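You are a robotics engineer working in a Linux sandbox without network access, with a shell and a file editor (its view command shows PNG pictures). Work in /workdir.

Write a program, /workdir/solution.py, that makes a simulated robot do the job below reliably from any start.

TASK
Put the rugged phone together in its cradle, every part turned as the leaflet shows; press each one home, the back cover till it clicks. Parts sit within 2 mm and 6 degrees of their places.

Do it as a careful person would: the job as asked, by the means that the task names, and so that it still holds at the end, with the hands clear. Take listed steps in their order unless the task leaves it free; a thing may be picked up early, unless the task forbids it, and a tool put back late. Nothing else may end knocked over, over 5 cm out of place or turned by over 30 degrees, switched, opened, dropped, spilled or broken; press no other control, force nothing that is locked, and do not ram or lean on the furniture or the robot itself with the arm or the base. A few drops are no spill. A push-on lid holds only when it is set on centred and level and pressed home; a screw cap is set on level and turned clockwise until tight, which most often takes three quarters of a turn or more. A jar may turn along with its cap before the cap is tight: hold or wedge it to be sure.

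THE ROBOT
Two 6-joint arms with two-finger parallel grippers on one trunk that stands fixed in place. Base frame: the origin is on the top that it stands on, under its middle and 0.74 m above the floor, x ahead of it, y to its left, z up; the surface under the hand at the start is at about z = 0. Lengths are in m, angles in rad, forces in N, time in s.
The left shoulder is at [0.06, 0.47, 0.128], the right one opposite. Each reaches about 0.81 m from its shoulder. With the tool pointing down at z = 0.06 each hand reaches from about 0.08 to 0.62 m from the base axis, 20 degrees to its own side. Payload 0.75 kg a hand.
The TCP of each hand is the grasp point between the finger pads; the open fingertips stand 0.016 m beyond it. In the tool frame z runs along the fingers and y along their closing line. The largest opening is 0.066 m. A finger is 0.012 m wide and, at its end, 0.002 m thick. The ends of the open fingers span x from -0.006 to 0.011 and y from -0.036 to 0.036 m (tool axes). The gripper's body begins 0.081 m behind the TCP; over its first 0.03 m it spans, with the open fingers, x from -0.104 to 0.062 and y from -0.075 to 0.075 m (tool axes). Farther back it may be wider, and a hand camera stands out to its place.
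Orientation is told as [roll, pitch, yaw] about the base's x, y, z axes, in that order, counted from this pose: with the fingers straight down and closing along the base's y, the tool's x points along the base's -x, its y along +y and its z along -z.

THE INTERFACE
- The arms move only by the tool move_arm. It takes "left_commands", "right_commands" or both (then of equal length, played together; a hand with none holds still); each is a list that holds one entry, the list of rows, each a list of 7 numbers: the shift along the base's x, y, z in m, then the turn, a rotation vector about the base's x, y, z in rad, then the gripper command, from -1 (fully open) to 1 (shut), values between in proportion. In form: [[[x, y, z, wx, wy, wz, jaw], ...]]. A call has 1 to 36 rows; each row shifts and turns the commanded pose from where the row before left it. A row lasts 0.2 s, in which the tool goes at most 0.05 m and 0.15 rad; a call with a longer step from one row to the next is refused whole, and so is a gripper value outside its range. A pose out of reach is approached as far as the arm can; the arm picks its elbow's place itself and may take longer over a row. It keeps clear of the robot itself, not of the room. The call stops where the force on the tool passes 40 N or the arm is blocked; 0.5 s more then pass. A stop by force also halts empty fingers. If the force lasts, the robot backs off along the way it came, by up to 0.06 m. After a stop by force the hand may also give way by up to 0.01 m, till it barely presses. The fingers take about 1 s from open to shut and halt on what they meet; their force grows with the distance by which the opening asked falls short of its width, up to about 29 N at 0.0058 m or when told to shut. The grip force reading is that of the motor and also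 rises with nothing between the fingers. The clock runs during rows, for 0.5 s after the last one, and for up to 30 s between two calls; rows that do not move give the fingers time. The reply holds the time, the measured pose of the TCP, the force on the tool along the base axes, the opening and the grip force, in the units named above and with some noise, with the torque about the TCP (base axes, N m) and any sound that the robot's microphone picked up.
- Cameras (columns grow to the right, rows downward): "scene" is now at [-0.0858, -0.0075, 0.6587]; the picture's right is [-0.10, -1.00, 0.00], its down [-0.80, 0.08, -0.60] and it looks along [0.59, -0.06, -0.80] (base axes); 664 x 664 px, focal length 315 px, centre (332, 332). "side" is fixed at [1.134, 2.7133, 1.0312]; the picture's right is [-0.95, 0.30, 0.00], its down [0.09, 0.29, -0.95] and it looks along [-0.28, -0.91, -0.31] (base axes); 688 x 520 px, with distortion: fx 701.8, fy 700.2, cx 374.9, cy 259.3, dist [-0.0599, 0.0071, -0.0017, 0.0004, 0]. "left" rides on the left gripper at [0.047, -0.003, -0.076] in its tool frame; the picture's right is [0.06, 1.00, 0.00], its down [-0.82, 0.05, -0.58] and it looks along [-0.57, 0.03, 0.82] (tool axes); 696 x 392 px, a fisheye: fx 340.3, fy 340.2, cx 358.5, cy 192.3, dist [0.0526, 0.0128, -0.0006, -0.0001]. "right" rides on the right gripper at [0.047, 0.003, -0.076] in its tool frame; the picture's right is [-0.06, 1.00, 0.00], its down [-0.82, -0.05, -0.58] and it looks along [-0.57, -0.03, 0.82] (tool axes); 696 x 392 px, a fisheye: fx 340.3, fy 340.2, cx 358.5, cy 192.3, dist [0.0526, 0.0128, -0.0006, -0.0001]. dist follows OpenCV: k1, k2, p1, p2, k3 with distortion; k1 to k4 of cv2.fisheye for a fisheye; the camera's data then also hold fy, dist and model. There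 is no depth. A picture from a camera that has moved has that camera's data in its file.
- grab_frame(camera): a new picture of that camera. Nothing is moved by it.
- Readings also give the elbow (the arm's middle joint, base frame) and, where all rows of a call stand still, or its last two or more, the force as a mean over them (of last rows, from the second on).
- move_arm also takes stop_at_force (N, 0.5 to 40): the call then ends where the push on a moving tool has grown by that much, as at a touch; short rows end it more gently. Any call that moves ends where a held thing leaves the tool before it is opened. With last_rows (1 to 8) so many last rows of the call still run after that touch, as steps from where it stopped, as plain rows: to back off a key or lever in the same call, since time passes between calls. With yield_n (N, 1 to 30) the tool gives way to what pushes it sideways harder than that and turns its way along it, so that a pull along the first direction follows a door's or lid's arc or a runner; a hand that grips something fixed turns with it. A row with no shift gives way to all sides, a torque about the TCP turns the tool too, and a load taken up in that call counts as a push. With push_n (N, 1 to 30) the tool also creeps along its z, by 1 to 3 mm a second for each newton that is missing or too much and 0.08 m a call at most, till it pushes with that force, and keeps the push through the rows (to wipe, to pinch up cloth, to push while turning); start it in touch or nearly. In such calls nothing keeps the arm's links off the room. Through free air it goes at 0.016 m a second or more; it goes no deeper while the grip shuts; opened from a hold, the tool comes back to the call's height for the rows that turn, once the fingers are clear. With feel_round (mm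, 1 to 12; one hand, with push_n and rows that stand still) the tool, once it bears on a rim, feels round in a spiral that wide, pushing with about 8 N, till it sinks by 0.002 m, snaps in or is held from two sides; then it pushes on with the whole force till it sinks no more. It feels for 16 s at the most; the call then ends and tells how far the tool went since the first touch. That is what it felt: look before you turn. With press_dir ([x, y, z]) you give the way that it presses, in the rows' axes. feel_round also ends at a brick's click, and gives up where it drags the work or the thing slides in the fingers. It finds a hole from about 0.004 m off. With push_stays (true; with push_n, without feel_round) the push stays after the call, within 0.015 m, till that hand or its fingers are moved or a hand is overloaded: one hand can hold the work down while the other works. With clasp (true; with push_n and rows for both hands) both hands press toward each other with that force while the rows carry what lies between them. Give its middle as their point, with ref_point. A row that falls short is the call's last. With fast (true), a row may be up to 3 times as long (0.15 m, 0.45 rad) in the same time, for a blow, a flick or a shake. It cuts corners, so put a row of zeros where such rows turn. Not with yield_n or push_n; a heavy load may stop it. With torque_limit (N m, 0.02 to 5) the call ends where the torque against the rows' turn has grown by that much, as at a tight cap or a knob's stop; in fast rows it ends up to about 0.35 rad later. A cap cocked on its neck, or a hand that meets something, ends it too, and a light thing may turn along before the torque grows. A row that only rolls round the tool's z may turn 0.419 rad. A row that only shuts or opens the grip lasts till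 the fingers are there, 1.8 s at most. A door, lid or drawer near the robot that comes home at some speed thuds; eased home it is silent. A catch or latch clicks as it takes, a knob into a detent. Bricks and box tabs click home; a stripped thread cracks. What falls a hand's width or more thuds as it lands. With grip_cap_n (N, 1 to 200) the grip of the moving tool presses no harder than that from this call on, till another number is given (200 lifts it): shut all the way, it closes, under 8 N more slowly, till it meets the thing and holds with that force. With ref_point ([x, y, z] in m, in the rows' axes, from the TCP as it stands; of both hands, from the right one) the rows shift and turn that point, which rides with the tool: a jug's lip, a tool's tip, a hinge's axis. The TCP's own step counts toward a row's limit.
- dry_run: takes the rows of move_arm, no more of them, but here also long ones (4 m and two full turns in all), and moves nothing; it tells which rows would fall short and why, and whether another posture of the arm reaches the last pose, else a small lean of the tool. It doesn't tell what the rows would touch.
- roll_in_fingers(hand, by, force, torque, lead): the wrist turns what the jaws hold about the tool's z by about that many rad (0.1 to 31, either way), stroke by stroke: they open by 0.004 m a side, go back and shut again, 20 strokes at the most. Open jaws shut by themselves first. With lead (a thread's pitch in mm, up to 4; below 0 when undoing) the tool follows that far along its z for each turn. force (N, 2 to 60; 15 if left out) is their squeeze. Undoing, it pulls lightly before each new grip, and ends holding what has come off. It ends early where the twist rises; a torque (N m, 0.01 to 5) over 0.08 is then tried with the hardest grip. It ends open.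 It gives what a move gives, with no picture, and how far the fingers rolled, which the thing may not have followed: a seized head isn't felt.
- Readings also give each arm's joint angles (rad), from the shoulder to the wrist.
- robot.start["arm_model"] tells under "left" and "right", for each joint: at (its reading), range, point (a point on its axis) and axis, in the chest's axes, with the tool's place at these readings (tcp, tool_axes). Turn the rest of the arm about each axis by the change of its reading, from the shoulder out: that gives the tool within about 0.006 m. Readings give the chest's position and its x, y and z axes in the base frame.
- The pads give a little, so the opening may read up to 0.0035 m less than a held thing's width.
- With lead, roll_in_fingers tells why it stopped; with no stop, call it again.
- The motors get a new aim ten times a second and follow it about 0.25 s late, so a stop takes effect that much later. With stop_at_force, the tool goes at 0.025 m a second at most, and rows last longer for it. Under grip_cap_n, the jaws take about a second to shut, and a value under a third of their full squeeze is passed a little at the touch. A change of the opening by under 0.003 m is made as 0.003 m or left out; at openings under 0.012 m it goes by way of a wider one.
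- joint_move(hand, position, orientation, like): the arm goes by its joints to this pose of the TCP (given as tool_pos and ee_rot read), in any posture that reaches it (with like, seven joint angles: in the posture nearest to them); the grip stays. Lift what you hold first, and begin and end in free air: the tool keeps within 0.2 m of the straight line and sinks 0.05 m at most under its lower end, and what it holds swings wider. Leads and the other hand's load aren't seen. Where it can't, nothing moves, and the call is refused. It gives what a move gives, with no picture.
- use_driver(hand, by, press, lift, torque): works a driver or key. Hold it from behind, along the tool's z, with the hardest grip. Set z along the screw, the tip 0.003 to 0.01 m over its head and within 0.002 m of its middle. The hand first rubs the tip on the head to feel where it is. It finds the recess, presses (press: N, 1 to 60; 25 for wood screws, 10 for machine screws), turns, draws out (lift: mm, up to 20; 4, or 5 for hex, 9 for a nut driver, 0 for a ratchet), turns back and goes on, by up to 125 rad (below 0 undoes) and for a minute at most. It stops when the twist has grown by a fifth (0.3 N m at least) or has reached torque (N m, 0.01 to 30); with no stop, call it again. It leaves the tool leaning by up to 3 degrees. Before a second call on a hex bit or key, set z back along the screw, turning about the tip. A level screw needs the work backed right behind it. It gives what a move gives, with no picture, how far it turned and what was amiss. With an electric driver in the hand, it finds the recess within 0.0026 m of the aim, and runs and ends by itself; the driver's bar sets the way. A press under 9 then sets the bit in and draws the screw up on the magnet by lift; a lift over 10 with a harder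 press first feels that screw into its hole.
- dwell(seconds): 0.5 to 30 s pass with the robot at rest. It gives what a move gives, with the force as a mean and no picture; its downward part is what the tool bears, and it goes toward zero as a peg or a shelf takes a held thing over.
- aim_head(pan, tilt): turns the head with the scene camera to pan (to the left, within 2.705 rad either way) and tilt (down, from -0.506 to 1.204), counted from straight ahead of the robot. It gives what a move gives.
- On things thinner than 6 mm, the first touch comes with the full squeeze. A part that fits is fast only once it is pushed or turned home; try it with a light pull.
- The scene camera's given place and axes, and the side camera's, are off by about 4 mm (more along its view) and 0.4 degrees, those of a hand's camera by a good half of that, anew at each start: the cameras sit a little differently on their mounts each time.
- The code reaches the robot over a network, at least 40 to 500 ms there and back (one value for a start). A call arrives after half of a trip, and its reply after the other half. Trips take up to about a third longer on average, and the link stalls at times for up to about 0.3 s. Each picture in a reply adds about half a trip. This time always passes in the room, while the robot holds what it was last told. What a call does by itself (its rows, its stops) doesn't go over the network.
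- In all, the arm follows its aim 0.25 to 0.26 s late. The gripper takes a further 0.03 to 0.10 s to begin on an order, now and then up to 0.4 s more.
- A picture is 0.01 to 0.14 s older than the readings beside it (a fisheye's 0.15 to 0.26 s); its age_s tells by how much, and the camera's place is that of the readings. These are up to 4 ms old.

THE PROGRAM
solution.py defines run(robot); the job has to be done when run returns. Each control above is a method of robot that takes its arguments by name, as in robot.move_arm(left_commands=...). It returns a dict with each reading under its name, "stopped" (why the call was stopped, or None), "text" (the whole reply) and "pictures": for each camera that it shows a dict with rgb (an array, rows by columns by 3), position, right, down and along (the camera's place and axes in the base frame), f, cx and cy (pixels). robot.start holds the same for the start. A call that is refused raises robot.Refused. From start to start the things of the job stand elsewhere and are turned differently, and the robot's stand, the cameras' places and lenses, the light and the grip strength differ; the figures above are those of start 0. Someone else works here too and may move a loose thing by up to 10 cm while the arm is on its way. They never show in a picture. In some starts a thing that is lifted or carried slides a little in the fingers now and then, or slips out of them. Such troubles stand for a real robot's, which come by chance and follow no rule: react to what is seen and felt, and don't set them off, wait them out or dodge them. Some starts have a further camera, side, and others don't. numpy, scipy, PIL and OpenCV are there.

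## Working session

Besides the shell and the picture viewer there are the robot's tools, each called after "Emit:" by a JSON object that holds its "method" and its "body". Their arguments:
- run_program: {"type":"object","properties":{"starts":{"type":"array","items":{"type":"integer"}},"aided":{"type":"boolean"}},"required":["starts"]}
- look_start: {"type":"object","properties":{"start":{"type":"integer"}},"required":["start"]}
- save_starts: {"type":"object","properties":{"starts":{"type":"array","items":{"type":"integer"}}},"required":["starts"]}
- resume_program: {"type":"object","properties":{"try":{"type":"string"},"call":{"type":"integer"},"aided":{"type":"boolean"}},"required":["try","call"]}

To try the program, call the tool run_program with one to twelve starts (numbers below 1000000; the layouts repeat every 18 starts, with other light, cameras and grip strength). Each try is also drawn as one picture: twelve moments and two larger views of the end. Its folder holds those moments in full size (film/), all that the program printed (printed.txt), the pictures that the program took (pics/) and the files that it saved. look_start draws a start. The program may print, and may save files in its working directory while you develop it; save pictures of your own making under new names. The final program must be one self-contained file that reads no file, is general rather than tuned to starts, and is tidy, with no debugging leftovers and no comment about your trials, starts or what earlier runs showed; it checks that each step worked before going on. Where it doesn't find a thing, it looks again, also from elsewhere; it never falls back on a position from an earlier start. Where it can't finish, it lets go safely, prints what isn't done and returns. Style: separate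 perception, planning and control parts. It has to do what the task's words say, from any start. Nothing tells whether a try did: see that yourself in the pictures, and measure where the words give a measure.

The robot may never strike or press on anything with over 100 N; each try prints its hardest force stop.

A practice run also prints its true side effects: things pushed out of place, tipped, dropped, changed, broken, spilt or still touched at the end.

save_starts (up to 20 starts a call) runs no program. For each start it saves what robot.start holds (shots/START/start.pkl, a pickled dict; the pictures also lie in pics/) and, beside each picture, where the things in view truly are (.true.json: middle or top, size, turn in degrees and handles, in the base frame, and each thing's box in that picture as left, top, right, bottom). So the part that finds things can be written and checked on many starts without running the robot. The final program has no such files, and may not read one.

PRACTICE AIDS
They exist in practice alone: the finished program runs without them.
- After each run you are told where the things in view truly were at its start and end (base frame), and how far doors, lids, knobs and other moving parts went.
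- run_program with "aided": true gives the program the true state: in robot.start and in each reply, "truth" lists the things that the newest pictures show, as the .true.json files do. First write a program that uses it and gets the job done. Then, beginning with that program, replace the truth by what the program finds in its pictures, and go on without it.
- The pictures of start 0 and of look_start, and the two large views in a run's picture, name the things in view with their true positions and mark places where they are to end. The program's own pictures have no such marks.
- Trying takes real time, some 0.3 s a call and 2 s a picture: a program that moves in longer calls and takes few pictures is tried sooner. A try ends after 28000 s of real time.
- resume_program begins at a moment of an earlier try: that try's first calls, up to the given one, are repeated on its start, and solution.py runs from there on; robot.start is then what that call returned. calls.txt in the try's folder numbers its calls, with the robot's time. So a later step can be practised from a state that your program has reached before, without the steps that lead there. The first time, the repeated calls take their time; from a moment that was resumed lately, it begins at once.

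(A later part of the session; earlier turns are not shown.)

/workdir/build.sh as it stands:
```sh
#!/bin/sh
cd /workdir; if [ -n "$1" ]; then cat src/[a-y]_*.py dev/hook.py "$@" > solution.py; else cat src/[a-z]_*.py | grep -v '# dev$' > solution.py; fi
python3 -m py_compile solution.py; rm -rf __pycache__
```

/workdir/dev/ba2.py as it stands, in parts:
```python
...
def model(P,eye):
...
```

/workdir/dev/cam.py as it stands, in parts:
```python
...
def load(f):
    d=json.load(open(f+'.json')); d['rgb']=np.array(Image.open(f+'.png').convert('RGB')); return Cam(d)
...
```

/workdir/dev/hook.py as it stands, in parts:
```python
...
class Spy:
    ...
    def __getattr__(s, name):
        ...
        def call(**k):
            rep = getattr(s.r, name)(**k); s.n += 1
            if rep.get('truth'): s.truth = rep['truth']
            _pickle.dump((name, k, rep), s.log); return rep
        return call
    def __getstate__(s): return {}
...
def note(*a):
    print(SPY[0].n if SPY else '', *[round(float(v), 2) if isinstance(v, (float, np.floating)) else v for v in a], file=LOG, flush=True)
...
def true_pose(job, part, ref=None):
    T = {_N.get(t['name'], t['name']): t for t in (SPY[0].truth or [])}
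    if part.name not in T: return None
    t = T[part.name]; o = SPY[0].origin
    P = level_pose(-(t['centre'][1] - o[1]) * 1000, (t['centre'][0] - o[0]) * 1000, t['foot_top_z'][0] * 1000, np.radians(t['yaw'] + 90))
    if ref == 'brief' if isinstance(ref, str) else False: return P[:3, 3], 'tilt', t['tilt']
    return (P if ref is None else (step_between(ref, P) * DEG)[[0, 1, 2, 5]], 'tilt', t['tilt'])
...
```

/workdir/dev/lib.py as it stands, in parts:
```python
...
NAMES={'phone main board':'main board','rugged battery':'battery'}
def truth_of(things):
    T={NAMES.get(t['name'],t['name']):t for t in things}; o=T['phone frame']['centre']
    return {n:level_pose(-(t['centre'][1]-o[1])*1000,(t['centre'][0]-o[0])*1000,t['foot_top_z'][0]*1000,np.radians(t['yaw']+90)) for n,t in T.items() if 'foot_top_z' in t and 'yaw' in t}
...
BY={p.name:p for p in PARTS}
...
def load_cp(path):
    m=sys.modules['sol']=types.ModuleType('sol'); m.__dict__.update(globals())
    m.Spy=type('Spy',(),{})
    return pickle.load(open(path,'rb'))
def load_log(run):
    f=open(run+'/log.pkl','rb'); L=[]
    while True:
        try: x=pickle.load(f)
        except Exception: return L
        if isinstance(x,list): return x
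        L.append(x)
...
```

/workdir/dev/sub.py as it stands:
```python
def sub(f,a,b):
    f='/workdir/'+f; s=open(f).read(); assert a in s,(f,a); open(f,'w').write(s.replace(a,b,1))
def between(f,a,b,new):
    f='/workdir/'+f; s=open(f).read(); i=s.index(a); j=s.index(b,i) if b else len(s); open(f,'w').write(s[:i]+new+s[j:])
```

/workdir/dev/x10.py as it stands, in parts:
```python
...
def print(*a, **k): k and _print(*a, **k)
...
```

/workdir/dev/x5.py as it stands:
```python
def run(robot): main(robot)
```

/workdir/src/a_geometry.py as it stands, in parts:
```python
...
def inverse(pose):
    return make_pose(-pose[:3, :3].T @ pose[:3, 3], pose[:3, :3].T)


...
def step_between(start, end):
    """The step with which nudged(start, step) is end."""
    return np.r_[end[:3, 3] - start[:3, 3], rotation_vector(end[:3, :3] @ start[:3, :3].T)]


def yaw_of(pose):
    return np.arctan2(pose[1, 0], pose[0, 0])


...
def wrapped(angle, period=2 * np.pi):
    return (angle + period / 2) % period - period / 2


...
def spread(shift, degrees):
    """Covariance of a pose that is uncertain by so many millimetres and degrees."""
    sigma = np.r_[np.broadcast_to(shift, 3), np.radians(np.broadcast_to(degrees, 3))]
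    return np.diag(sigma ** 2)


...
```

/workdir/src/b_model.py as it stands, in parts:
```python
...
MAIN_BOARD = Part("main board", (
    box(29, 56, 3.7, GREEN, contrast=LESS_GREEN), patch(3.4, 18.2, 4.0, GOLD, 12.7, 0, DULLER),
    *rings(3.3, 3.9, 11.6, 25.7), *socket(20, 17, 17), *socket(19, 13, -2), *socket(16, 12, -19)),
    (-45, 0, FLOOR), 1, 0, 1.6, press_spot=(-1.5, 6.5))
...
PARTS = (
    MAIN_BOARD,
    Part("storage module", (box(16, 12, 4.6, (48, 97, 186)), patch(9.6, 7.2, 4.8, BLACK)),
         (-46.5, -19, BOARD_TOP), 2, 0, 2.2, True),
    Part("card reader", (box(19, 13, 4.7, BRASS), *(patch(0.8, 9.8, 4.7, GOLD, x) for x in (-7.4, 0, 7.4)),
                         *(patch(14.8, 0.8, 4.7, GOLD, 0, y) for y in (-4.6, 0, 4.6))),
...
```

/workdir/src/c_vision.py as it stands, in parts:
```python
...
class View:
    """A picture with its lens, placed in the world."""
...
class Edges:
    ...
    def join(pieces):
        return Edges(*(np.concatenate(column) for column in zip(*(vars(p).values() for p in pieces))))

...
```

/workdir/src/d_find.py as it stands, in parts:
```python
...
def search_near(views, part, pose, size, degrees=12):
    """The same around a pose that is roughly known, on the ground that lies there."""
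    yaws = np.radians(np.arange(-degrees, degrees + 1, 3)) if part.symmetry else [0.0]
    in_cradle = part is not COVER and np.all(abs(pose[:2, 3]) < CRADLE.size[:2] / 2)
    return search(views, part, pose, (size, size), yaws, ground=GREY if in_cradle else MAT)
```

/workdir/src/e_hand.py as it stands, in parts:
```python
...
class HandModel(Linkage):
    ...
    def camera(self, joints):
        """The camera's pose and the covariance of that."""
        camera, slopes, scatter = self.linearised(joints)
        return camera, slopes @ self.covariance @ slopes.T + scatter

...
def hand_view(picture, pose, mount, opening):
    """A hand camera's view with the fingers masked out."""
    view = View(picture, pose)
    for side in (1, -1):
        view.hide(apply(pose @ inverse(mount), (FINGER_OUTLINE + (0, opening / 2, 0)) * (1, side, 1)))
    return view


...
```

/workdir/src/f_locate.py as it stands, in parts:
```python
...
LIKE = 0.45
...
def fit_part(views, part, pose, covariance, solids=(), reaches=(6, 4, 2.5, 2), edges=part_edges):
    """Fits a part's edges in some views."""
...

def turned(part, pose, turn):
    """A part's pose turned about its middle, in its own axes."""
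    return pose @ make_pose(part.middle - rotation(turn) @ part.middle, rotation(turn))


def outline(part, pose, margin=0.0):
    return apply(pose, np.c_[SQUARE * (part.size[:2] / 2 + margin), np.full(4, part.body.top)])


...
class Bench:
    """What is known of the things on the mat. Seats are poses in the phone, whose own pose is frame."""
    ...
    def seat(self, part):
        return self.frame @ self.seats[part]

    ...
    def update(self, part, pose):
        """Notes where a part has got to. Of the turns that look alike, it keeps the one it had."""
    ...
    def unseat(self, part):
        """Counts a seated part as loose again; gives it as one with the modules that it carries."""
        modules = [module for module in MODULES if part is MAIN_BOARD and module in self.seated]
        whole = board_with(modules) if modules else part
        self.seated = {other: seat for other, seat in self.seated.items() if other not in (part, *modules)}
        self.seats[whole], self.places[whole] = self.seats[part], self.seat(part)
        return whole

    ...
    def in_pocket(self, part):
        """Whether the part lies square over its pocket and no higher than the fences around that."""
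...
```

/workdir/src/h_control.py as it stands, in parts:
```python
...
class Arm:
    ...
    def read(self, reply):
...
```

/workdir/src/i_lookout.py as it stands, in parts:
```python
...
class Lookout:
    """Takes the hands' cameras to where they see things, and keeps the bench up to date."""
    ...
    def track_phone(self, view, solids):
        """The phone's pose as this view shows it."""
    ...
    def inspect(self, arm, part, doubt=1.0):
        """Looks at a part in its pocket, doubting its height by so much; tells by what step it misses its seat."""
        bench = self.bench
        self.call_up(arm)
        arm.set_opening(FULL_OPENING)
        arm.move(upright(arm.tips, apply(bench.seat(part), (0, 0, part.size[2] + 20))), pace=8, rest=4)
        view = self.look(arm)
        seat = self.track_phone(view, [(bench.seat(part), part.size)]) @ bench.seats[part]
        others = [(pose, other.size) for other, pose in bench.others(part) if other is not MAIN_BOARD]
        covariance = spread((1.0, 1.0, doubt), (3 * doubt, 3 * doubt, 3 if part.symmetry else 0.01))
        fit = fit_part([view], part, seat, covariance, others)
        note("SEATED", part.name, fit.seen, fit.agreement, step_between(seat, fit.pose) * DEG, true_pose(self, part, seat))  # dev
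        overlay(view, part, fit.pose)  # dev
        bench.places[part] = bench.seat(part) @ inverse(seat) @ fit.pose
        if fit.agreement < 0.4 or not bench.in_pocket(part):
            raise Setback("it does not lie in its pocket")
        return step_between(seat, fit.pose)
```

```bash
cd /workdir; cat > dev/t_recheck.py <<'E'
exec(open('/workdir/dev/lib.py').read())
import os,re
def collect():
  out=[]
  for run in sorted(glob.glob('/workdir/runs/03[01]*')):
    cps=sorted(int(re.findall(r'cp(\d+)',f)[0]) for f in glob.glob(run+'/cp*.pkl')); lines=open(run+'/notes.txt').read().split('\n')
    calls=[]
    for l in lines:
        m=re.match(r'(\d+) SEATED ([a-z ]+) [\d.]+ [\d.]+ \[(.*?)\] \(array\(\[(.*?)\]\), .tilt., (\d+)',l)
        if m and not BY[m[2]].snaps: calls.append((int(m[1]),m[2],[float(v) for v in m[4].split(',')],int(m[5])))
    L=load_log(run); T={}; state={}
    for n,(name,kw,rep) in enumerate(L,1):
        if n==1 or rep.get('truth'):
            for t in rep.get('truth') or []: T[NAMES.get(t['name'],t['name'])]=t
        state[n]=dict(T)
    for n,name,true,tilt in calls:
        job=load_cp(run+'/cp%d.pkl'%max(c for c in cps if c<n))[0]; b=job.bench
        rep=L[n-1][2]; cam=L[n-1][1]['camera']; a=[a for a in job.arms if a.name==cam][0]; a.read(L[n-2][2])
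        view=hand_view(rep['pictures'][cam],a.model.camera(a.joints)[0],a.model.mount,a.opening)
        tr=truth_of(state[n].values()); seats={p.name:v for p,v in b.seats.items()}
        near=[p.name for p in PARTS if p.name in tr and np.linalg.norm(tr[p.name][:2,3]-p.seat[:2])<9]
        view.image=view.image.astype(np.uint8)
        out.append((run[-11:],n,name,true,tilt,view,b.frame,seats,near,{p.name:v for p,v in b.places.items() if p.name not in near}))
  return out
if not os.path.exists('/workdir/dev/rechecks.pkl'):
    D=collect(); pickle.dump([(*d[:5],vars(d[5]),*d[6:]) for d in D],open('/workdir/dev/rechecks.pkl','wb'))
D=pickle.load(open('/workdir/dev/rechecks.pkl','rb'))
for run,n,name,true,tilt,vv,frame,seats,near,places in D:
    view=View.__new__(View); vars(view).update(vv); view.image=np.float32(view.image)
    b=Bench(); b.frame=frame; b.seats={BY[k]:v for k,v in seats.items()}; b.seated={BY[k]:b.seats[BY[k]] for k in near}; b.places={BY[k]:v for k,v in places.items()}
    lk=Lookout.__new__(Lookout); lk.bench=b
    part=b.unseat(BY[name]); seat=lk.track_phone(view,[(b.seat(part),part.size)])@b.seats[part]
    others=[(pose,o.size) for o,pose in b.others(part) if o is not MAIN_BOARD]
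    like,near=search_near([view],part,seat,16,9)
    out=[]
    for start in (seat,near):
        f=fit_part([view],part,start,spread((1,1,.02),(.05,.05,3 if part.symmetry else .01)),others); m=outline(part,f.pose)-outline(part,seat)
        out.append('%.2f lat %.2f'%(f.agreement,np.linalg.norm(m[:,:2],axis=1).max()))
    if '-a' in sys.argv or tilt or true[2]>1 or like<.5 or float(out[1][-4:])>.9 or float(out[1][:4])<.65: print(run,n,name[:8],len(part.shapes),true,tilt,'like %.2f'%like,(near-seat)[:2,3],' | '.join(out))
print(len(D))
E
python3 dev/t_recheck.py
```

```text
030_start38 872 battery 2 [-0.66, 0.9, -0.09, -0.41] 0 like 0.40 [19.58  0.86] 0.84 lat 0.54 | 0.66 lat 20.27
030_start38 887 battery 2 [-0.79, 0.61, -0.08, -0.38] 0 like 0.38 [16.62  9.55] 0.84 lat 0.37 | 0.36 lat 23.15
030_start38 912 battery 2 [-0.59, 0.46, 0.32, -0.42] 0 like 0.62 [-0.72 -0.73] 0.61 lat 1.05 | 0.64 lat 1.28
030_start38 925 battery 2 [-0.59, 0.77, -0.07, -0.24] 0 like 0.40 [-0.73  0.72] 0.71 lat 0.56 | 0.70 lat 0.59
030_start38 940 battery 2 [-0.53, 0.63, 0.01, -0.25] 0 like 0.38 [0.72 0.73] 0.75 lat 0.52 | 0.75 lat 0.52
030_start39 1042 battery 2 [-0.57, 0.2, -0.26, 0.41] 0 like 0.35 [19.67 10.74] 0.86 lat 0.28 | 0.41 lat 28.99
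030_start39 1057 battery 2 [-0.76, -0.04, -0.28, 0.28] 0 like 0.38 [15.24  0.65] 0.83 lat 0.18 | 0.71 lat 16.65
030_start39 1090 battery 2 [-0.44, -0.14, -0.09, 0.32] 0 like 0.33 [-0.72  0.73] 0.86 lat 0.24 | 0.83 lat 0.30
030_start39 1105 battery 2 [-1.04, -0.2, -0.25, 0.3] 0 like 0.32 [-0.72  0.73] 0.76 lat 0.47 | 0.73 lat 0.52
031_start39 118 main boa 12 [0.9, -0.16, -0.0, -0.06] 5 like 0.85 [1.58 0.53] 0.80 lat 1.52 | 0.80 lat 1.52
031_start40 241 main boa 12 [-0.46, 2.71, -0.13, 1.08] 3 like 0.84 [-0.52  3.68] 0.56 lat 1.14 | 0.64 lat 3.66
031_start40 352 main boa 17 [4.53, 2.35, 1.97, 0.97] 0 like 0.79 [3.68 3.68] 0.41 lat 1.63 | 0.72 lat 6.01
031_start40 512 main boa 22 [-1.31, 0.74, 0.05, -3.15] 5 like 0.78 [-0.53  1.58] 0.27 lat 1.12 | 0.65 lat 3.58
031_start40 1338 battery 2 [0.1, 0.33, -0.11, 0.21] 0 like 0.38 [19.58 -0.8 ] 0.88 lat 0.40 | 0.66 lat 20.24
031_start40 1357 battery 2 [-0.17, 0.31, 0.0, 0.23] 0 like 0.39 [19.59  0.65] 0.86 lat 0.41 | 0.66 lat 20.51
031_start40 1392 earpiece 2 [-1.03, -3.11, -0.18, -8.72] 18 like 0.75 [-0.67 -1.33] 0.83 lat 2.10 | 0.88 lat 2.23
031_start40 1521 loudspea 2 [0.22, 0.3, 0.02, 0.18] 0 like 0.55 [0. 0.] 0.64 lat 0.27 | 0.64 lat 0.27
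031_start40 1528 battery 2 [-0.08, -0.1, 0.27, 0.16] 0 like 0.61 [-0.73 -0.72] 0.75 lat 1.06 | 0.75 lat 1.10
031_start41 215 main boa 12 [-0.06, 1.12, 0.0, 1.19] 3 like 0.84 [-0.52  2.63] 0.51 lat 1.09 | 0.64 lat 2.50
031_start41 348 main boa 17 [-0.33, -4.43, 0.04, -0.81] 3 like 0.83 [-0.53 -2.63] 0.45 lat 0.94 | 0.64 lat 4.11
031_start41 461 main boa 22 [-0.77, 4.51, -0.04, 1.29] 3 like 0.76 [-0.5   5.78] 0.46 lat 0.70 | 0.54 lat 5.54
031_start41 945 battery 2 [-0.91, -0.5, -0.1, -0.0] 0 like 0.34 [18.13  7.98] 0.81 lat 0.70 | 0.42 lat 21.26
031_start41 960 battery 2 [-0.01, -0.72, -0.22, 0.05] 0 like 0.35 [15.23 -0.74] 0.82 lat 0.42 | 0.70 lat 15.63
031_start41 1027 battery 2 [0.26, -5.27, 2.34, -4.13] 0 like 0.60 [-0.72 -3.63] 0.44 lat 2.66 | 0.49 lat 4.71
031_start42 268 main boa 12 [-0.73, -6.32, 3.02, -5.93] 0 like 0.81 [ 0.51 -6.83] 0.26 lat 0.45 | 0.57 lat 8.41
031_start42 481 main boa 17 [-3.47, 3.87, 2.98, -2.08] 0 like 0.79 [-3.69  5.78] 0.21 lat 0.98 | 0.56 lat 7.06
031_start42 1274 battery 2 [-0.81, -0.02, -0.13, -0.56] 0 like 0.41 [15.24 -0.58] 0.85 lat 0.24 | 0.70 lat 16.37
031_start42 1289 battery 2 [-0.79, 0.14, -0.15, -0.41] 0 like 0.39 [19.52  9.57] 0.76 lat 0.31 | 0.24 lat 25.89
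031_start42 1338 battery 2 [2.26, 0.9, 0.2, -5.49] 6 like 0.54 [2.17 0.74] 0.26 lat 0.74 | 0.38 lat 5.92
031_start42 1437 battery 2 [-0.22, -0.88, -0.07, -0.27] 0 like 0.47 [16.69 -0.65] 0.78 lat 0.35 | 0.64 lat 17.07
031_start42 1453 battery 2 [-0.3, 0.28, -0.19, -0.23] 0 like 0.44 [19.58  0.81] 0.85 lat 0.17 | 0.67 lat 19.07
124
```

```bash
cd /workdir; cat > /tmp/e.py <<'E'
exec(open('/workdir/dev/sub.py').read())
between('src/i_lookout.py','''        covariance = spread((1.0, 1.0, doubt)''','''        note("SEATED"''','''        fit = fit_seated(view, part, seat, doubt, others)
''')
sub('src/f_locate.py','''def turned(part''','''def fit_seated(view, part, seat, doubt, solids):
    """Fits a part that should lie at its seat, or else near by. doubt is that in its height."""
    likeness, near = search_near([view], part, seat, 16, 9)
    covariance = spread((1.0, 1.0, doubt), (3 * doubt, 3 * doubt, 3 if part.symmetry else 0.01))
    starts = (seat, near) if likeness > LIKE else (seat,)
    return max((fit_part([view], part, start, covariance, solids) for start in starts), key=agreement_of)


def turned(part''')
E
python3 /tmp/e.py; sed -i 's/    out=\[\]\n    for start/XX/' dev/t_recheck.py; python3 - <<'E'
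s=open('/workdir/dev/t_recheck.py').read()
i=s.index('    like,near=search_near'); 
s=s[:i]+'''    out=[]; flag=False
    for doubt in (.02,1.0):
        f=fit_seated(view,part,seat,doubt,others); m=outline(part,f.pose)-outline(part,seat); b.places[part]=b.seat(part)@inverse(seat)@f.pose
        ok=f.agreement>=.4 and b.in_pocket(part); flag|=not ok
        out.append('%.2f lat %.2f z %.2f yaw %.1f %s'%(f.agreement,np.linalg.norm(m[:,:2],axis=1).max(),m[:,2].max(),np.degrees(step_between(seat,f.pose)[5]),'ok' if ok else 'OUT'))
    if flag or tilt or true[2]>1: print(run,n,name[:8],len(part.shapes),true,tilt,' | '.join(out))
print(len(D))
'''
open('/workdir/dev/t_recheck.py','w').write(s)
E
python3 dev/t_recheck.py
```

```text
030_start38 912 battery 2 [-0.59, 0.46, 0.32, -0.42] 0 0.64 lat 1.28 z 0.00 yaw -0.7 ok | 0.74 lat 0.76 z 3.31 yaw 0.1 OUT
030_start39 1077 battery 2 [-0.4, -0.12, 0.35, 0.19] 0 0.67 lat 0.37 z 0.01 yaw -0.4 ok | 0.79 lat 2.19 z 3.54 yaw -1.8 OUT
031_start39 118 main boa 12 [0.9, -0.16, -0.0, -0.06] 5 0.80 lat 1.52 z 0.02 yaw 0.4 ok | 0.91 lat 1.38 z 2.11 yaw 0.3 ok
031_start40 241 main boa 12 [-0.46, 2.71, -0.13, 1.08] 3 0.64 lat 3.66 z 0.01 yaw 0.5 OUT | 0.83 lat 3.06 z 2.55 yaw 0.4 OUT
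031_start40 352 main boa 17 [4.53, 2.35, 1.97, 0.97] 0 0.72 lat 6.01 z 0.02 yaw 1.5 OUT | 0.90 lat 5.46 z 2.07 yaw 1.4 OUT
031_start40 512 main boa 22 [-1.31, 0.74, 0.05, -3.15] 5 0.65 lat 3.58 z 0.01 yaw -3.8 OUT | 0.78 lat 3.37 z 2.07 yaw -3.7 OUT
031_start40 623 main boa 22 [0.32, -0.35, -0.13, -0.14] 0 0.71 lat 0.50 z 0.00 yaw 0.6 ok | 0.67 lat 1.09 z 3.88 yaw 0.5 OUT
031_start40 1392 earpiece 2 [-1.03, -3.11, -0.18, -8.72] 18 0.88 lat 2.23 z 0.00 yaw -8.0 OUT | 0.89 lat 2.27 z 0.25 yaw -8.1 OUT
031_start41 215 main boa 12 [-0.06, 1.12, 0.0, 1.19] 3 0.64 lat 2.50 z 0.02 yaw 0.9 OUT | 0.78 lat 1.76 z 2.63 yaw 0.9 ok
031_start41 348 main boa 17 [-0.33, -4.43, 0.04, -0.81] 3 0.64 lat 4.11 z 0.02 yaw -1.0 OUT | 0.78 lat 4.60 z 3.25 yaw -1.0 OUT
031_start41 461 main boa 22 [-0.77, 4.51, -0.04, 1.29] 3 0.55 lat 5.54 z 0.01 yaw 0.7 OUT | 0.66 lat 4.78 z 3.04 yaw 0.9 OUT
031_start41 1027 battery 2 [0.26, -5.27, 2.34, -4.13] 0 0.49 lat 4.71 z -0.00 yaw -2.2 OUT | 0.60 lat 7.00 z 4.87 yaw -3.6 OUT
031_start42 268 main boa 12 [-0.73, -6.32, 3.02, -5.93] 0 0.57 lat 8.41 z 0.01 yaw -5.0 OUT | 0.89 lat 8.51 z 2.61 yaw -5.4 OUT
031_start42 481 main boa 17 [-3.47, 3.87, 2.98, -2.08] 0 0.56 lat 7.06 z 0.02 yaw -1.4 OUT | 0.84 lat 6.22 z 2.65 yaw -1.6 OUT
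031_start42 678 main boa 22 [-0.31, -0.04, -0.12, -0.25] 0 0.67 lat 0.28 z 0.00 yaw -0.0 ok | 0.70 lat 1.55 z 5.15 yaw 0.3 OUT
031_start42 1324 main boa 22 [0.07, -0.42, 0.12, -0.57] 0 0.75 lat 0.59 z 0.00 yaw -0.3 ok | 0.67 lat 1.18 z 3.33 yaw -0.3 OUT
031_start42 1338 battery 2 [2.26, 0.9, 0.2, -5.49] 6 0.38 lat 5.92 z 0.00 yaw -5.5 OUT | 0.56 lat 6.47 z 8.59 yaw -6.7 OUT
124
```

```bash
cd /workdir; ./build.sh dev/x5.py; cp -r src keep/src_v2b; cat > dev/ends.py <<'E'
"""final true misses of each part relative to the frame, from the logs of aided runs"""
exec(open('/workdir/dev/lib.py').read())
for run in sorted(glob.glob('/workdir/runs/%s*'%sys.argv[1])):
    T={}; f=open(run+'/log.pkl','rb')
    while True:
        try: name,kw,rep=pickle.load(f)
        except Exception: break
        for t in rep.get('truth') or []: T[NAMES.get(t['name'],t['name'])]=t
    P=truth_of(T.values()); w=[0,0,0]
    for p in PARTS:
        d=P[p.name][:3,3]-p.seat; y=abs(np.degrees(wrapped(yaw_of(P[p.name]),2*np.pi/p.symmetry))) if p.symmetry else 0
        w=np.maximum(w,[np.hypot(*d[:2]),abs(d[2]),max(y,T[p.name]['tilt'])])
    print(run[14:],'worst lateral, z, angle',w)
E
df -h /workdir | tail -1
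```

```text
/dev/vda        252G   14G   68G  18% /
```

Emit:
{"method": "run_program", "body": {"starts": [43,44,45,46,47,48,49,50], "aided": true}}

```text
start 43: the program ran to its end; ended at 1427 s after 942 calls; force stops 0; side effects: none; picture: runs/032_start43/film.png
truly, at the start (base frame, m): phone main board middle [0.38, 0.185, 0.02], turned -82.0 degrees; earpiece middle [0.245, 0.245, 0.021], turned -15.0 degrees; earphone socket middle [0.22, -0.14, 0.021], turned -76.0 degrees; loudspeaker middle [0.29, -0.13, 0.021], turned -20.0 degrees; coin motor middle [0.38, -0.075, 0.021], turned -90.0 degrees; rugged battery middle [0.39, -0.005, 0.021], turned -85.0 degrees; shield can middle [0.405, 0.115, 0.02], turned -100.0 degrees; card reader middle [0.38, 0.065, 0.02], turned -78.0 degrees; storage module middle [0.4, 0.245, 0.02], turned -10.0 degrees; main camera middle [0.28, 0.17, 0.022], turned -75.0 degrees; wide camera middle [0.32, 0.235, 0.022], turned -102.0 degrees; front camera middle [0.215, 0.18, 0.021], turned -70.0 degrees; charging board middle [0.385, -0.135, 0.021], turned -100.0 degrees; back cover middle [0.209, -0.244, 0.02], turned 155.0 degrees; phone work board middle [0.305, 0.02, 0.009], turned -90.0 degrees; phone frame middle [0.26, 0.02, 0.014], turned -90.0 degrees
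truly, at the end (base frame, m): phone main board middle [0.26, 0.065, 0.017], turned -90.0 degrees; earpiece middle [0.234, 0.092, 0.018], turned -90.0 degrees; earphone socket middle [0.237, -0.053, 0.018], turned -90.0 degrees; loudspeaker middle [0.277, -0.034, 0.018], turned -90.0 degrees; coin motor middle [0.244, -0.034, 0.018], turned -90.0 degrees; rugged battery middle [0.26, 0.013, 0.018], turned -90.0 degrees; shield can middle [0.277, 0.067, 0.021], turned -90.0 degrees; card reader middle [0.258, 0.067, 0.021], turned -90.0 degrees; storage module middle [0.241, 0.067, 0.021], turned -90.0 degrees; wide camera middle [0.266, 0.093, 0.019], turned -90.0 degrees; front camera middle [0.25, 0.093, 0.018], turned -90.0 degrees; charging board middle [0.27, -0.053, 0.018], turned -90.0 degrees; back cover middle [0.26, 0.021, 0.026], turned -90.0 degrees; yellow small plug middle [0.206, 0.401, 0.009], turned 90.0 degrees; blue flat plug middle [0.213, 0.439, 0.009], turned 90.0 degrees; yellow lead middle [0.347, 0.401, 0.007]
Setback with the back cover: it sits askew in the fingers.

start 44: the program ran to its end; ended at 1359 s after 961 calls; force stops 0; side effects: none; picture: runs/032_start44/film.png
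truly, at the start (base frame, m): phone main board middle [0.43, 0.185, 0.02], turned -82.0 degrees; earpiece middle [0.295, 0.245, 0.021], turned -15.0 degrees; earphone socket middle [0.27, -0.14, 0.021], turned -76.0 degrees; loudspeaker middle [0.34, -0.13, 0.021], turned -20.0 degrees; coin motor middle [0.43, -0.075, 0.021], turned -90.0 degrees; rugged battery middle [0.44, -0.005, 0.021], turned -85.0 degrees; shield can middle [0.455, 0.115, 0.02], turned -100.0 degrees; card reader middle [0.43, 0.065, 0.02], turned -78.0 degrees; storage module middle [0.45, 0.245, 0.02], turned -10.0 degrees; main camera middle [0.33, 0.17, 0.022], turned -75.0 degrees; wide camera middle [0.37, 0.235, 0.022], turned -102.0 degrees; front camera middle [0.265, 0.18, 0.021], turned -70.0 degrees; charging board middle [0.435, -0.135, 0.021], turned -100.0 degrees; back cover middle [0.284, -0.284, 0.02], turned -97.0 degrees; phone frame middle [0.31, 0.02, 0.014], turned -90.0 degrees; phone work board middle [0.355, 0.02, 0.009], turned -90.0 degrees
truly, at the end (base frame, m): phone main board middle [0.31, 0.064, 0.017], turned -90.0 degrees; earpiece middle [0.283, 0.091, 0.018], turned -90.0 degrees; earphone socket middle [0.287, -0.054, 0.018], turned -89.0 degrees; loudspeaker middle [0.326, -0.035, 0.018], turned -90.0 degrees; coin motor middle [0.294, -0.035, 0.018], turned -90.0 degrees; rugged battery middle [0.31, 0.012, 0.018], turned -89.0 degrees; card reader middle [0.308, 0.066, 0.021], turned -89.0 degrees; storage module middle [0.291, 0.066, 0.021], turned -90.0 degrees; wide camera middle [0.316, 0.092, 0.019], turned -89.0 degrees; front camera middle [0.3, 0.092, 0.018], turned -90.0 degrees; charging board middle [0.321, -0.054, 0.018], turned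 -90.0 degrees; back cover middle [0.31, 0.02, 0.026], turned -89.0 degrees; yellow small plug middle [0.256, 0.401, 0.009], turned 90.0 degrees; blue flat plug middle [0.264, 0.439, 0.009], turned 90.0 degrees; yellow lead middle [0.397, 0.401, 0.007]; blue lead middle [0.407, 0.439, 0.007]

start 45: the program ran to its end; ended at 170 s after 65 calls; force stops 0; side effects: none; picture: runs/032_start45/film.png
truly, at the start (base frame, m): phone main board middle [0.38, 0.185, 0.02], turned -82.0 degrees; earpiece middle [0.245, 0.245, 0.021], turned -15.0 degrees; earphone socket middle [0.22, -0.14, 0.021], turned -76.0 degrees; loudspeaker middle [0.29, -0.13, 0.021], turned -20.0 degrees; coin motor middle [0.38, -0.075, 0.021], turned -90.0 degrees; rugged battery middle [0.39, -0.005, 0.021], turned -85.0 degrees; shield can middle [0.405, 0.115, 0.02], turned -100.0 degrees; card reader middle [0.38, 0.065, 0.02], turned -78.0 degrees; storage module middle [0.4, 0.245, 0.02], turned -10.0 degrees; main camera middle [0.28, 0.17, 0.022], turned -75.0 degrees; wide camera middle [0.32, 0.235, 0.022], turned -102.0 degrees; front camera middle [0.215, 0.18, 0.021], turned -70.0 degrees; charging board middle [0.385, -0.135, 0.021], turned -100.0 degrees; back cover middle [0.202, -0.26, 0.02], turned -130.0 degrees; yellow lead middle [0.347, 0.401, 0.007]; phone work board middle [0.305, 0.02, 0.009], turned -90.0 degrees
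truly, at the end (base frame, m): phone main board middle [0.38, 0.185, 0.02], turned -82.0 degrees; earpiece middle [0.245, 0.245, 0.021], turned -15.0 degrees; earphone socket middle [0.22, -0.14, 0.021], turned -76.0 degrees; loudspeaker middle [0.29, -0.13, 0.021], turned -20.0 degrees; rugged battery middle [0.39, -0.005, 0.021], turned -85.0 degrees; shield can middle [0.405, 0.115, 0.02], turned -100.0 degrees; card reader middle [0.38, 0.065, 0.02], turned -78.0 degrees; storage module middle [0.4, 0.245, 0.02], turned -10.0 degrees; main camera middle [0.28, 0.17, 0.022], turned -75.0 degrees; wide camera middle [0.32, 0.235, 0.022], turned -102.0 degrees; charging board middle [0.385, -0.135, 0.021], turned -100.0 degrees; back cover middle [0.202, -0.26, 0.02], turned -130.0 degrees; yellow small plug middle [0.206, 0.401, 0.009], turned 90.0 degrees; yellow lead middle [0.347, 0.401, 0.007]; blue flat plug middle [0.213, 0.439, 0.009], turned 90.0 degrees; blue lead middle [0.357, 0.439, 0.007]
                                                                                           ~~~~~~~~~^^^^^^^^^^^^^^^^^^^^^^
  File "solution.py", line 2080, in true_pose
    P = level_pose(-(t['centre'][1] - o[1]) * 1000, (t['centre'][0] - o[0]) * 1000, t['foot_top_z'][0] * 1000, np.radians(t['yaw'] + 90))
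                                      ~^^^
TypeError: 'NoneType' object is not subscriptable

start 46: the program ran to its end; ended at 1958 s after 1160 calls; force stops 0; side effects: none; picture: runs/032_start46/film.png
truly, at the start (base frame, m): phone main board middle [0.43, 0.185, 0.02], turned -82.0 degrees; earpiece middle [0.295, 0.245, 0.021], turned -15.0 degrees; earphone socket middle [0.27, -0.14, 0.021], turned -76.0 degrees; loudspeaker middle [0.34, -0.13, 0.021], turned -20.0 degrees; coin motor middle [0.43, -0.075, 0.021], turned -90.0 degrees; rugged battery middle [0.44, -0.005, 0.021], turned -85.0 degrees; shield can middle [0.455, 0.115, 0.02], turned -100.0 degrees; card reader middle [0.43, 0.065, 0.02], turned -78.0 degrees; storage module middle [0.45, 0.245, 0.02], turned -10.0 degrees; main camera middle [0.33, 0.17, 0.022], turned -75.0 degrees; wide camera middle [0.37, 0.235, 0.022], turned -102.0 degrees; front camera middle [0.265, 0.18, 0.021], turned -70.0 degrees; charging board middle [0.435, -0.135, 0.021], turned -100.0 degrees; back cover middle [0.298, -0.293, 0.02], turned 99.0 degrees; phone frame middle [0.31, 0.02, 0.014], turned -90.0 degrees; phone work board middle [0.355, 0.02, 0.009], turned -90.0 degrees
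truly, at the end (base frame, m): phone main board middle [0.31, 0.065, 0.017], turned -90.0 degrees; earpiece middle [0.284, 0.092, 0.018], turned -90.0 degrees; earphone socket middle [0.287, -0.053, 0.018], turned -90.0 degrees; loudspeaker middle [0.327, -0.034, 0.018], turned -90.0 degrees; coin motor middle [0.294, -0.034, 0.018], turned -90.0 degrees; rugged battery middle [0.31, 0.012, 0.018], turned -90.0 degrees; shield can middle [0.327, 0.066, 0.021], turned -90.0 degrees; card reader middle [0.308, 0.066, 0.021], turned -91.0 degrees; storage module middle [0.291, 0.066, 0.021], turned -91.0 degrees; wide camera middle [0.316, 0.092, 0.019], turned -89.0 degrees; front camera middle [0.3, 0.092, 0.018], turned -89.0 degrees; charging board middle [0.321, -0.053, 0.018], turned -90.0 degrees; back cover middle [0.311, 0.02, 0.026], turned -90.0 degrees; yellow small plug middle [0.256, 0.401, 0.009], turned 90.0 degrees; blue flat plug middle [0.264, 0.439, 0.009], turned 90.0 degrees; yellow lead middle [0.397, 0.401, 0.007]
Setback with the battery: the fingers did not get to it.

start 47: the program ran to its end; ended at 1670 s after 1105 calls; force stops 0; side effects: none; picture: runs/032_start47/film.png
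truly, at the start (base frame, m): phone main board middle [0.43, 0.185, 0.02], turned -82.0 degrees; earpiece middle [0.295, 0.245, 0.021], turned -15.0 degrees; earphone socket middle [0.27, -0.14, 0.021], turned -76.0 degrees; loudspeaker middle [0.34, -0.13, 0.021], turned -20.0 degrees; coin motor middle [0.43, -0.075, 0.021], turned -90.0 degrees; rugged battery middle [0.44, -0.005, 0.021], turned -85.0 degrees; shield can middle [0.455, 0.115, 0.02], turned -100.0 degrees; card reader middle [0.43, 0.065, 0.02], turned -78.0 degrees; storage module middle [0.45, 0.245, 0.02], turned -10.0 degrees; main camera middle [0.33, 0.17, 0.022], turned -75.0 degrees; wide camera middle [0.37, 0.235, 0.022], turned -102.0 degrees; front camera middle [0.265, 0.18, 0.021], turned -70.0 degrees; charging board middle [0.435, -0.135, 0.021], turned -100.0 degrees; back cover middle [0.336, -0.219, 0.02], turned 10.0 degrees; phone frame middle [0.31, 0.02, 0.014], turned -90.0 degrees; phone work board middle [0.355, 0.02, 0.009], turned -90.0 degrees
truly, at the end (base frame, m): phone main board middle [0.31, 0.064, 0.017], turned -90.0 degrees; earpiece middle [0.284, 0.092, 0.018], turned -90.0 degrees; earphone socket middle [0.286, -0.054, 0.018], turned -90.0 degrees; loudspeaker middle [0.326, -0.035, 0.018], turned -90.0 degrees; coin motor middle [0.293, -0.034, 0.018], turned -90.0 degrees; rugged battery middle [0.31, 0.012, 0.018], turned -90.0 degrees; shield can middle [0.327, 0.066, 0.021], turned -89.0 degrees; card reader middle [0.308, 0.066, 0.021], turned -90.0 degrees; storage module middle [0.291, 0.066, 0.02], turned -89.0 degrees; wide camera middle [0.316, 0.092, 0.019], turned -90.0 degrees; front camera middle [0.3, 0.092, 0.018], turned -90.0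 degrees; charging board middle [0.32, -0.054, 0.018], turned -90.0 degrees; back cover middle [0.31, 0.02, 0.026], turned -90.0 degrees; yellow small plug middle [0.256, 0.401, 0.009], turned 90.0 degrees; blue flat plug middle [0.263, 0.439, 0.009], turned 90.0 degrees; yellow lead middle [0.397, 0.401, 0.007]
Setback with the battery: the right arm was stopped: stopped in row 8 (right hand): the held thing left the tool; the commanded pose is now the measured one.

start 48: the program ran to its end; ended at 1202 s after 804 calls; force stops 0; side effects: none; picture: runs/032_start48/film.png
truly, at the start (base frame, m): phone main board middle [0.38, 0.185, 0.02], turned -82.0 degrees; earpiece middle [0.245, 0.245, 0.021], turned -15.0 degrees; earphone socket middle [0.22, -0.14, 0.021], turned -76.0 degrees; loudspeaker middle [0.29, -0.13, 0.021], turned -20.0 degrees; coin motor middle [0.38, -0.075, 0.021], turned -90.0 degrees; rugged battery middle [0.39, -0.005, 0.021], turned -85.0 degrees; shield can middle [0.405, 0.115, 0.02], turned -100.0 degrees; card reader middle [0.38, 0.065, 0.02], turned -78.0 degrees; storage module middle [0.4, 0.245, 0.02], turned -10.0 degrees; main camera middle [0.28, 0.17, 0.022], turned -75.0 degrees; wide camera middle [0.32, 0.235, 0.022], turned -102.0 degrees; front camera middle [0.215, 0.18, 0.021], turned -70.0 degrees; charging board middle [0.385, -0.135, 0.021], turned -100.0 degrees; back cover middle [0.236, -0.269, 0.02], turned -115.0 degrees; phone work board middle [0.305, 0.02, 0.009], turned -90.0 degrees; phone frame middle [0.26, 0.02, 0.014], turned -90.0 degrees
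truly, at the end (base frame, m): phone main board middle [0.259, 0.065, 0.017], turned -90.0 degrees; earpiece middle [0.233, 0.092, 0.018], turned -90.0 degrees; earphone socket middle [0.237, -0.053, 0.018], turned -89.0 degrees; loudspeaker middle [0.276, -0.035, 0.018], turned -89.0 degrees; coin motor middle [0.244, -0.034, 0.018], turned -89.0 degrees; rugged battery middle [0.26, 0.012, 0.018], turned -89.0 degrees; shield can middle [0.276, 0.066, 0.021], turned -90.0 degrees; card reader middle [0.257, 0.066, 0.021], turned -90.0 degrees; storage module middle [0.24, 0.066, 0.021], turned -89.0 degrees; wide camera middle [0.265, 0.092, 0.019], turned -89.0 degrees; front camera middle [0.249, 0.092, 0.018], turned -90.0 degrees; charging board middle [0.271, -0.053, 0.019], turned -90.0 degrees; back cover middle [0.26, 0.02, 0.026], turned -89.0 degrees; yellow small plug middle [0.206, 0.401, 0.009], turned 90.0 degrees; blue flat plug middle [0.214, 0.439, 0.009], turned 90.0 degrees; yellow lead middle [0.347, 0.401, 0.007]

start 49: the program ran to its end; ended at 1408 s after 913 calls; force stops 0; side effects: none; picture: runs/032_start49/film.png
truly, at the start (base frame, m): phone main board middle [0.38, 0.185, 0.02], turned -82.0 degrees; earpiece middle [0.245, 0.245, 0.021], turned -15.0 degrees; earphone socket middle [0.22, -0.14, 0.021], turned -76.0 degrees; loudspeaker middle [0.29, -0.13, 0.021], turned -20.0 degrees; coin motor middle [0.38, -0.075, 0.021], turned -90.0 degrees; rugged battery middle [0.39, -0.005, 0.021], turned -85.0 degrees; shield can middle [0.405, 0.115, 0.02], turned -100.0 degrees; card reader middle [0.38, 0.065, 0.02], turned -78.0 degrees; storage module middle [0.4, 0.245, 0.02], turned -10.0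 degrees; main camera middle [0.28, 0.17, 0.022], turned -75.0 degrees; wide camera middle [0.32, 0.235, 0.022], turned -102.0 degrees; front camera middle [0.215, 0.18, 0.021], turned -70.0 degrees; charging board middle [0.385, -0.135, 0.021], turned -100.0 degrees; back cover middle [0.195, -0.25, 0.02], turned 153.0 degrees; phone work board middle [0.305, 0.02, 0.009], turned -90.0 degrees; phone frame middle [0.26, 0.02, 0.014], turned -90.0 degrees
truly, at the end (base frame, m): phone main board middle [0.26, 0.065, 0.017], turned -90.0 degrees; earpiece middle [0.233, 0.092, 0.018], turned -90.0 degrees; earphone socket middle [0.237, -0.054, 0.018], turned -90.0 degrees; loudspeaker middle [0.277, -0.034, 0.018], turned -89.0 degrees; coin motor middle [0.244, -0.034, 0.018], turned -90.0 degrees; rugged battery middle [0.26, 0.013, 0.018], turned -90.0 degrees; shield can middle [0.277, 0.066, 0.021], turned -90.0 degrees; card reader middle [0.258, 0.066, 0.021], turned -89.0 degrees; storage module middle [0.241, 0.066, 0.021], turned -89.0 degrees; main camera middle [0.285, 0.092, 0.019], turned -90.0 degrees; wide camera middle [0.266, 0.092, 0.019], turned -89.0 degrees; front camera middle [0.25, 0.092, 0.018], turned -89.0 degrees; charging board middle [0.271, -0.053, 0.018], turned -90.0 degrees; back cover middle [0.26, 0.02, 0.026], turned -89.0 degrees; yellow small plug middle [0.206, 0.401, 0.009], turned 90.0 degrees; blue flat plug middle [0.213, 0.439, 0.009], turned 90.0 degrees

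start 50: the program ran to its end; ended at 1679 s after 1047 calls; force stops 0; side effects: none; picture: runs/032_start50/film.png
truly, at the start (base frame, m): phone main board middle [0.38, 0.185, 0.02], turned -82.0 degrees; earpiece middle [0.245, 0.245, 0.021], turned -15.0 degrees; earphone socket middle [0.22, -0.14, 0.021], turned -76.0 degrees; loudspeaker middle [0.29, -0.13, 0.021], turned -20.0 degrees; coin motor middle [0.38, -0.075, 0.021], turned -90.0 degrees; rugged battery middle [0.39, -0.005, 0.021], turned -85.0 degrees; shield can middle [0.405, 0.115, 0.02], turned -100.0 degrees; card reader middle [0.38, 0.065, 0.02], turned -78.0 degrees; storage module middle [0.4, 0.245, 0.02], turned -10.0 degrees; main camera middle [0.28, 0.17, 0.022], turned -75.0 degrees; wide camera middle [0.32, 0.235, 0.022], turned -102.0 degrees; front camera middle [0.215, 0.18, 0.021], turned -70.0 degrees; charging board middle [0.385, -0.135, 0.021], turned -100.0 degrees; back cover middle [0.303, -0.284, 0.02], turned -8.0 degrees; phone work board middle [0.305, 0.02, 0.009], turned -90.0 degrees; phone frame middle [0.26, 0.02, 0.014], turned -90.0 degrees
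truly, at the end (base frame, m): phone main board middle [0.26, 0.065, 0.017], turned -90.0 degrees; earpiece middle [0.234, 0.091, 0.018], turned -90.0 degrees; earphone socket middle [0.237, -0.053, 0.018], turned -90.0 degrees; loudspeaker middle [0.276, -0.034, 0.018], turned -90.0 degrees; coin motor middle [0.244, -0.034, 0.018], turned -90.0 degrees; rugged battery middle [0.26, 0.012, 0.018], turned -90.0 degrees; shield can middle [0.277, 0.066, 0.021], turned -90.0 degrees; card reader middle [0.258, 0.066, 0.021], turned -90.0 degrees; storage module middle [0.241, 0.066, 0.021], turned -89.0 degrees; wide camera middle [0.266, 0.092, 0.019], turned -90.0 degrees; front camera middle [0.25, 0.092, 0.018], turned -90.0 degrees; charging board middle [0.27, -0.054, 0.018], turned -90.0 degrees; back cover middle [0.26, 0.02, 0.026], turned -90.0 degrees; yellow small plug middle [0.206, 0.401, 0.009], turned 90.0 degrees; blue flat plug middle [0.213, 0.439, 0.009], turned 90.0 degrees; yellow lead middle [0.347, 0.401, 0.007]
```

```bash
cd /workdir; python3 - <<'E'
exec(open('/workdir/dev/sub.py').read())
sub('dev/hook.py',"""            if rep.get('truth'): s.truth = rep['truth']
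""","""            if rep.get('truth'): s.truth = rep['truth']
            if s.__dict__.get('origin') is None: s.origin = ([t['centre'] for t in s.truth or [] if t['name'] == 'phone frame'] or [None])[0]
""")
sub('dev/hook.py',"    if part.name not in T: return None","    if part.name not in T or SPY[0].origin is None: return None")
E
for r in 43 44 46 47 48 49 50; do python3 dev/ends.py 032_start$r; done; python3 dev/summ.py 032 1 | cut -c1-300
```

```text
032_start43 worst lateral, z, angle [1.12 0.3  1.  ]
032_start44 worst lateral, z, angle [1.41 0.3  1.  ]
032_start46 worst lateral, z, angle [1.12 0.3  1.  ]
032_start47 worst lateral, z, angle [1.  0.3 1. ]
032_start48 worst lateral, z, angle [1.12 1.   1.  ]
032_start49 worst lateral, z, angle [1.12 0.3  1.  ]
032_start50 worst lateral, z, angle [1.12 0.3  1.  ]
032_start43 backcov 839 slid 1.22 1.36 [ 0.36 -0.06 -0.26  0.08  0.14  0.03]
032_start43 844 SETBACK back cover it sits askew in the fingers
032_start43 846 set down [220.  -5.  10.]
032_start43 873 SEEK back cover 3 1.76 [220.    -4.47   9.31] 0.31 (array([ 0.  , -0.53,  0.69, -0.14]), 'tilt', 0)
032_start44 188 set down [-50.  85.  10.]
032_start45 61 EXC Traceback (most recent call last):
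032_start46 230 set down [-50.  85.  10.]
032_start46 955 SETBACK battery the fingers did not get to it
032_start46 967 SEEK battery 3 1.55 [ 25.25 130.14  17.61] 1.83 (array([-0.25, -0.14, -0.61, -0.11]), 'tilt', 0)
032_start46 battery 1027 slid 0.79 0.91 [-0.87  0.11  0.66  0.05 -3.54 -0.37]
032_start46 battery 1037 slid 0.6 0.9 [-1.95 -0.04  2.18 -0.06 -5.85  0.02]
032_start47 223 set down [-50.  85.  10.]
032_start47 900 SETBACK battery the right arm was stopped: stopped in row 8 (right hand): the held thing left the tool; the commanded pose is now the measured one
032_start47 910 SEEK battery 3 1.58 [17.32 59.53 15.14] 10.43 (array([-0.32,  0.47, -5.14,  0.44]), 'tilt', 11)
032_start47 917 SEEK battery 3 1.61 [17.48 59.52 15.29] 10.65 (array([-0.48,  0.48, -5.29,  0.37]), 'tilt', 11)
032_start47 937 set down [-215.  -65.   10.]
032_start47 backcov 1072 slid 1.06 1.23 [ 0.25 -0.07 -0.39  0.11  0.1   0.07]
032_start47 backcov 1079 slid 1.06 1.23 [ 0.4  -0.03 -0.38  0.06  0.16  0.05]
032_start48 battery 701 slid 0.98 1.14 [ 0.16 -0.02 -1.54 -0.03  0.62 -0.1 ]
032_start49 battery 781 slid 0.77 0.94 [ 0.65  0.02 -0.64 -0.05  0.69  0.01]
032_start49 backcov 871 slid 1.2 1.33 [-0.62 -0.08 -0.38  0.15 -0.09  0.06]
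032_start49 backcov 875 slid 1.19 1.3 [-0.59  0.04 -0.36  0.22  0.12  0.07]
032_start50 storagemod 148 slid 1.09 1.2 [-0.13 -0.02 -0.4  -0.01  1.04  0.04]
032_start50 battery 923 slid 0.96 1.1 [-1.21 -0.07  0.56  0.1  -0.38 -0.21]
- | cradle 0.77..0.81 first 0.92..0.99 rss 241.00..248.00 cpu 51.34..113.52
mainboa | npick 8 like 0.85..0.87 loc 0.74..0.86 mark 0.66..0.71 dmark 0.51..0.58 ngate 9 hold 1.01..1.08 nDEPTH 7 seated 0.75..0.87 off 0.11..0.64 felt -0.18..0.69 vis -0.05..0.80 tilt 0.31..1.47
storagemod | npick 7 like 0.71..0.86 loc 0.83..1.00 mark 0.79..0.87 dmark -0.02..0.02 ngate 9 hold 0.92..1.44 nDEPTH 8 seated 0.76..0.82 off 0.26..0.59 nFELT 1
cardrea | npick 10 like 0.91..0.94 loc 0.89..1.00 mark 0.61..0.73 dmark 0.00..0.00 ngate 16 hold 1.02..1.29 nDEPTH 7 seated 0.74..0.83 off 0.04..0.53
shieldcan | npick 7 like 0.93..0.96 loc 0.87..1.00 mark 0.73..0.82 dmark 0.00..0.00 ngate 12 hold 0.99..1.24 nDEPTH 7 seated 0.66..0.77 off 0.31..0.54
widecam | npick 7 like 0.91..0.93 loc 0.97..1.00 mark 0.90..0.91 dmark 0.00..0.00 ngate 9 hold 1.29..1.41 nDEPTH 7
maincam | npick 7 like 0.92..0.94 loc 0.91..1.00 mark 0.87..0.92 dmark 0.00..0.00 ngate 8 hold 1.09..1.35 nDEPTH 7
earpiece | npick 7 like 0.87..0.89 loc 0.72..1.00 mark 0.74..0.90 dmark 0.00..0.00 ngate 7 hold 1.21..1.40 nDEPTH 7 seated 0.95..1.00 off 0.15..0.59 felt -0.67..0.00 vis -0.37..0.36 tilt 0.21..1.30
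frontcam | npick 7 like 0.92..0.95 loc 0.92..1.00 mark 0.86..0.91 dmark 0.00..0.00 ngate 8 hold 1.28..1.44 nDEPTH 7 nFELT 1
earphonesoc | npick 7 like 0.91..0.94 loc 0.98..1.00 mark 0.84..0.91 dmark 0.00..0.00 ngate 8 hold 1.34..1.42 nDEPTH 7 seated 0.97..1.00 off 0.15..1.22 felt -0.51..0.01 vis -0.33..0.06 tilt 0.23..1.17
chargingboa | npick 7 like 0.78..0.81 loc 0.68..0.91 mark 0.73..0.80 dmark 0.31..0.41 ngate 11 hold 0.85..1.12 nDEPTH 13 nFELT 6 seated 0.67..0.85 off 0.19..0.56
coinmot | npick 7 like 0.86..0.91 loc 0.83..1.00 mark 0.68..0.81 dmark -0.01..0.00 ngate 10 hold 1.15..1.37 nDEPTH 7 seated 0.90..1.00 off 0.12..0.65 felt -0.74..-0.16 vis -0.26..0.06 tilt 0.04..0.80
loudspeaker | npick 7 like 0.83..0.85 loc 0.85..0.95 mark 0.88..0.90 dmark 0.00..0.00 ngate 8 hold 0.97..1.38 nDEPTH 7 seated 0.70..0.93 off 0.04..0.99 felt -0.61..-0.03 vis 0.14..0.72 tilt 0.55..2.24
battery | npick 10 like 0.70..0.77 loc 0.50..1.00 mark 0.16..0.52 dmark 0.23..0.59 ngate 16 hold 0.60..1.21 nDEPTH 7 seated 0.66..1.00 off 0.10..0.93 felt -0.57..0.12 vis 0.33..1.04 tilt 0.18..1.05
backcov | npick 8 like 0.80..0.84 loc 0.86..0.99 mark 0.77..0.86 dmark 0.27..0.44 ngate 8 hold 0.63..1.33 nDEPTH 7
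```

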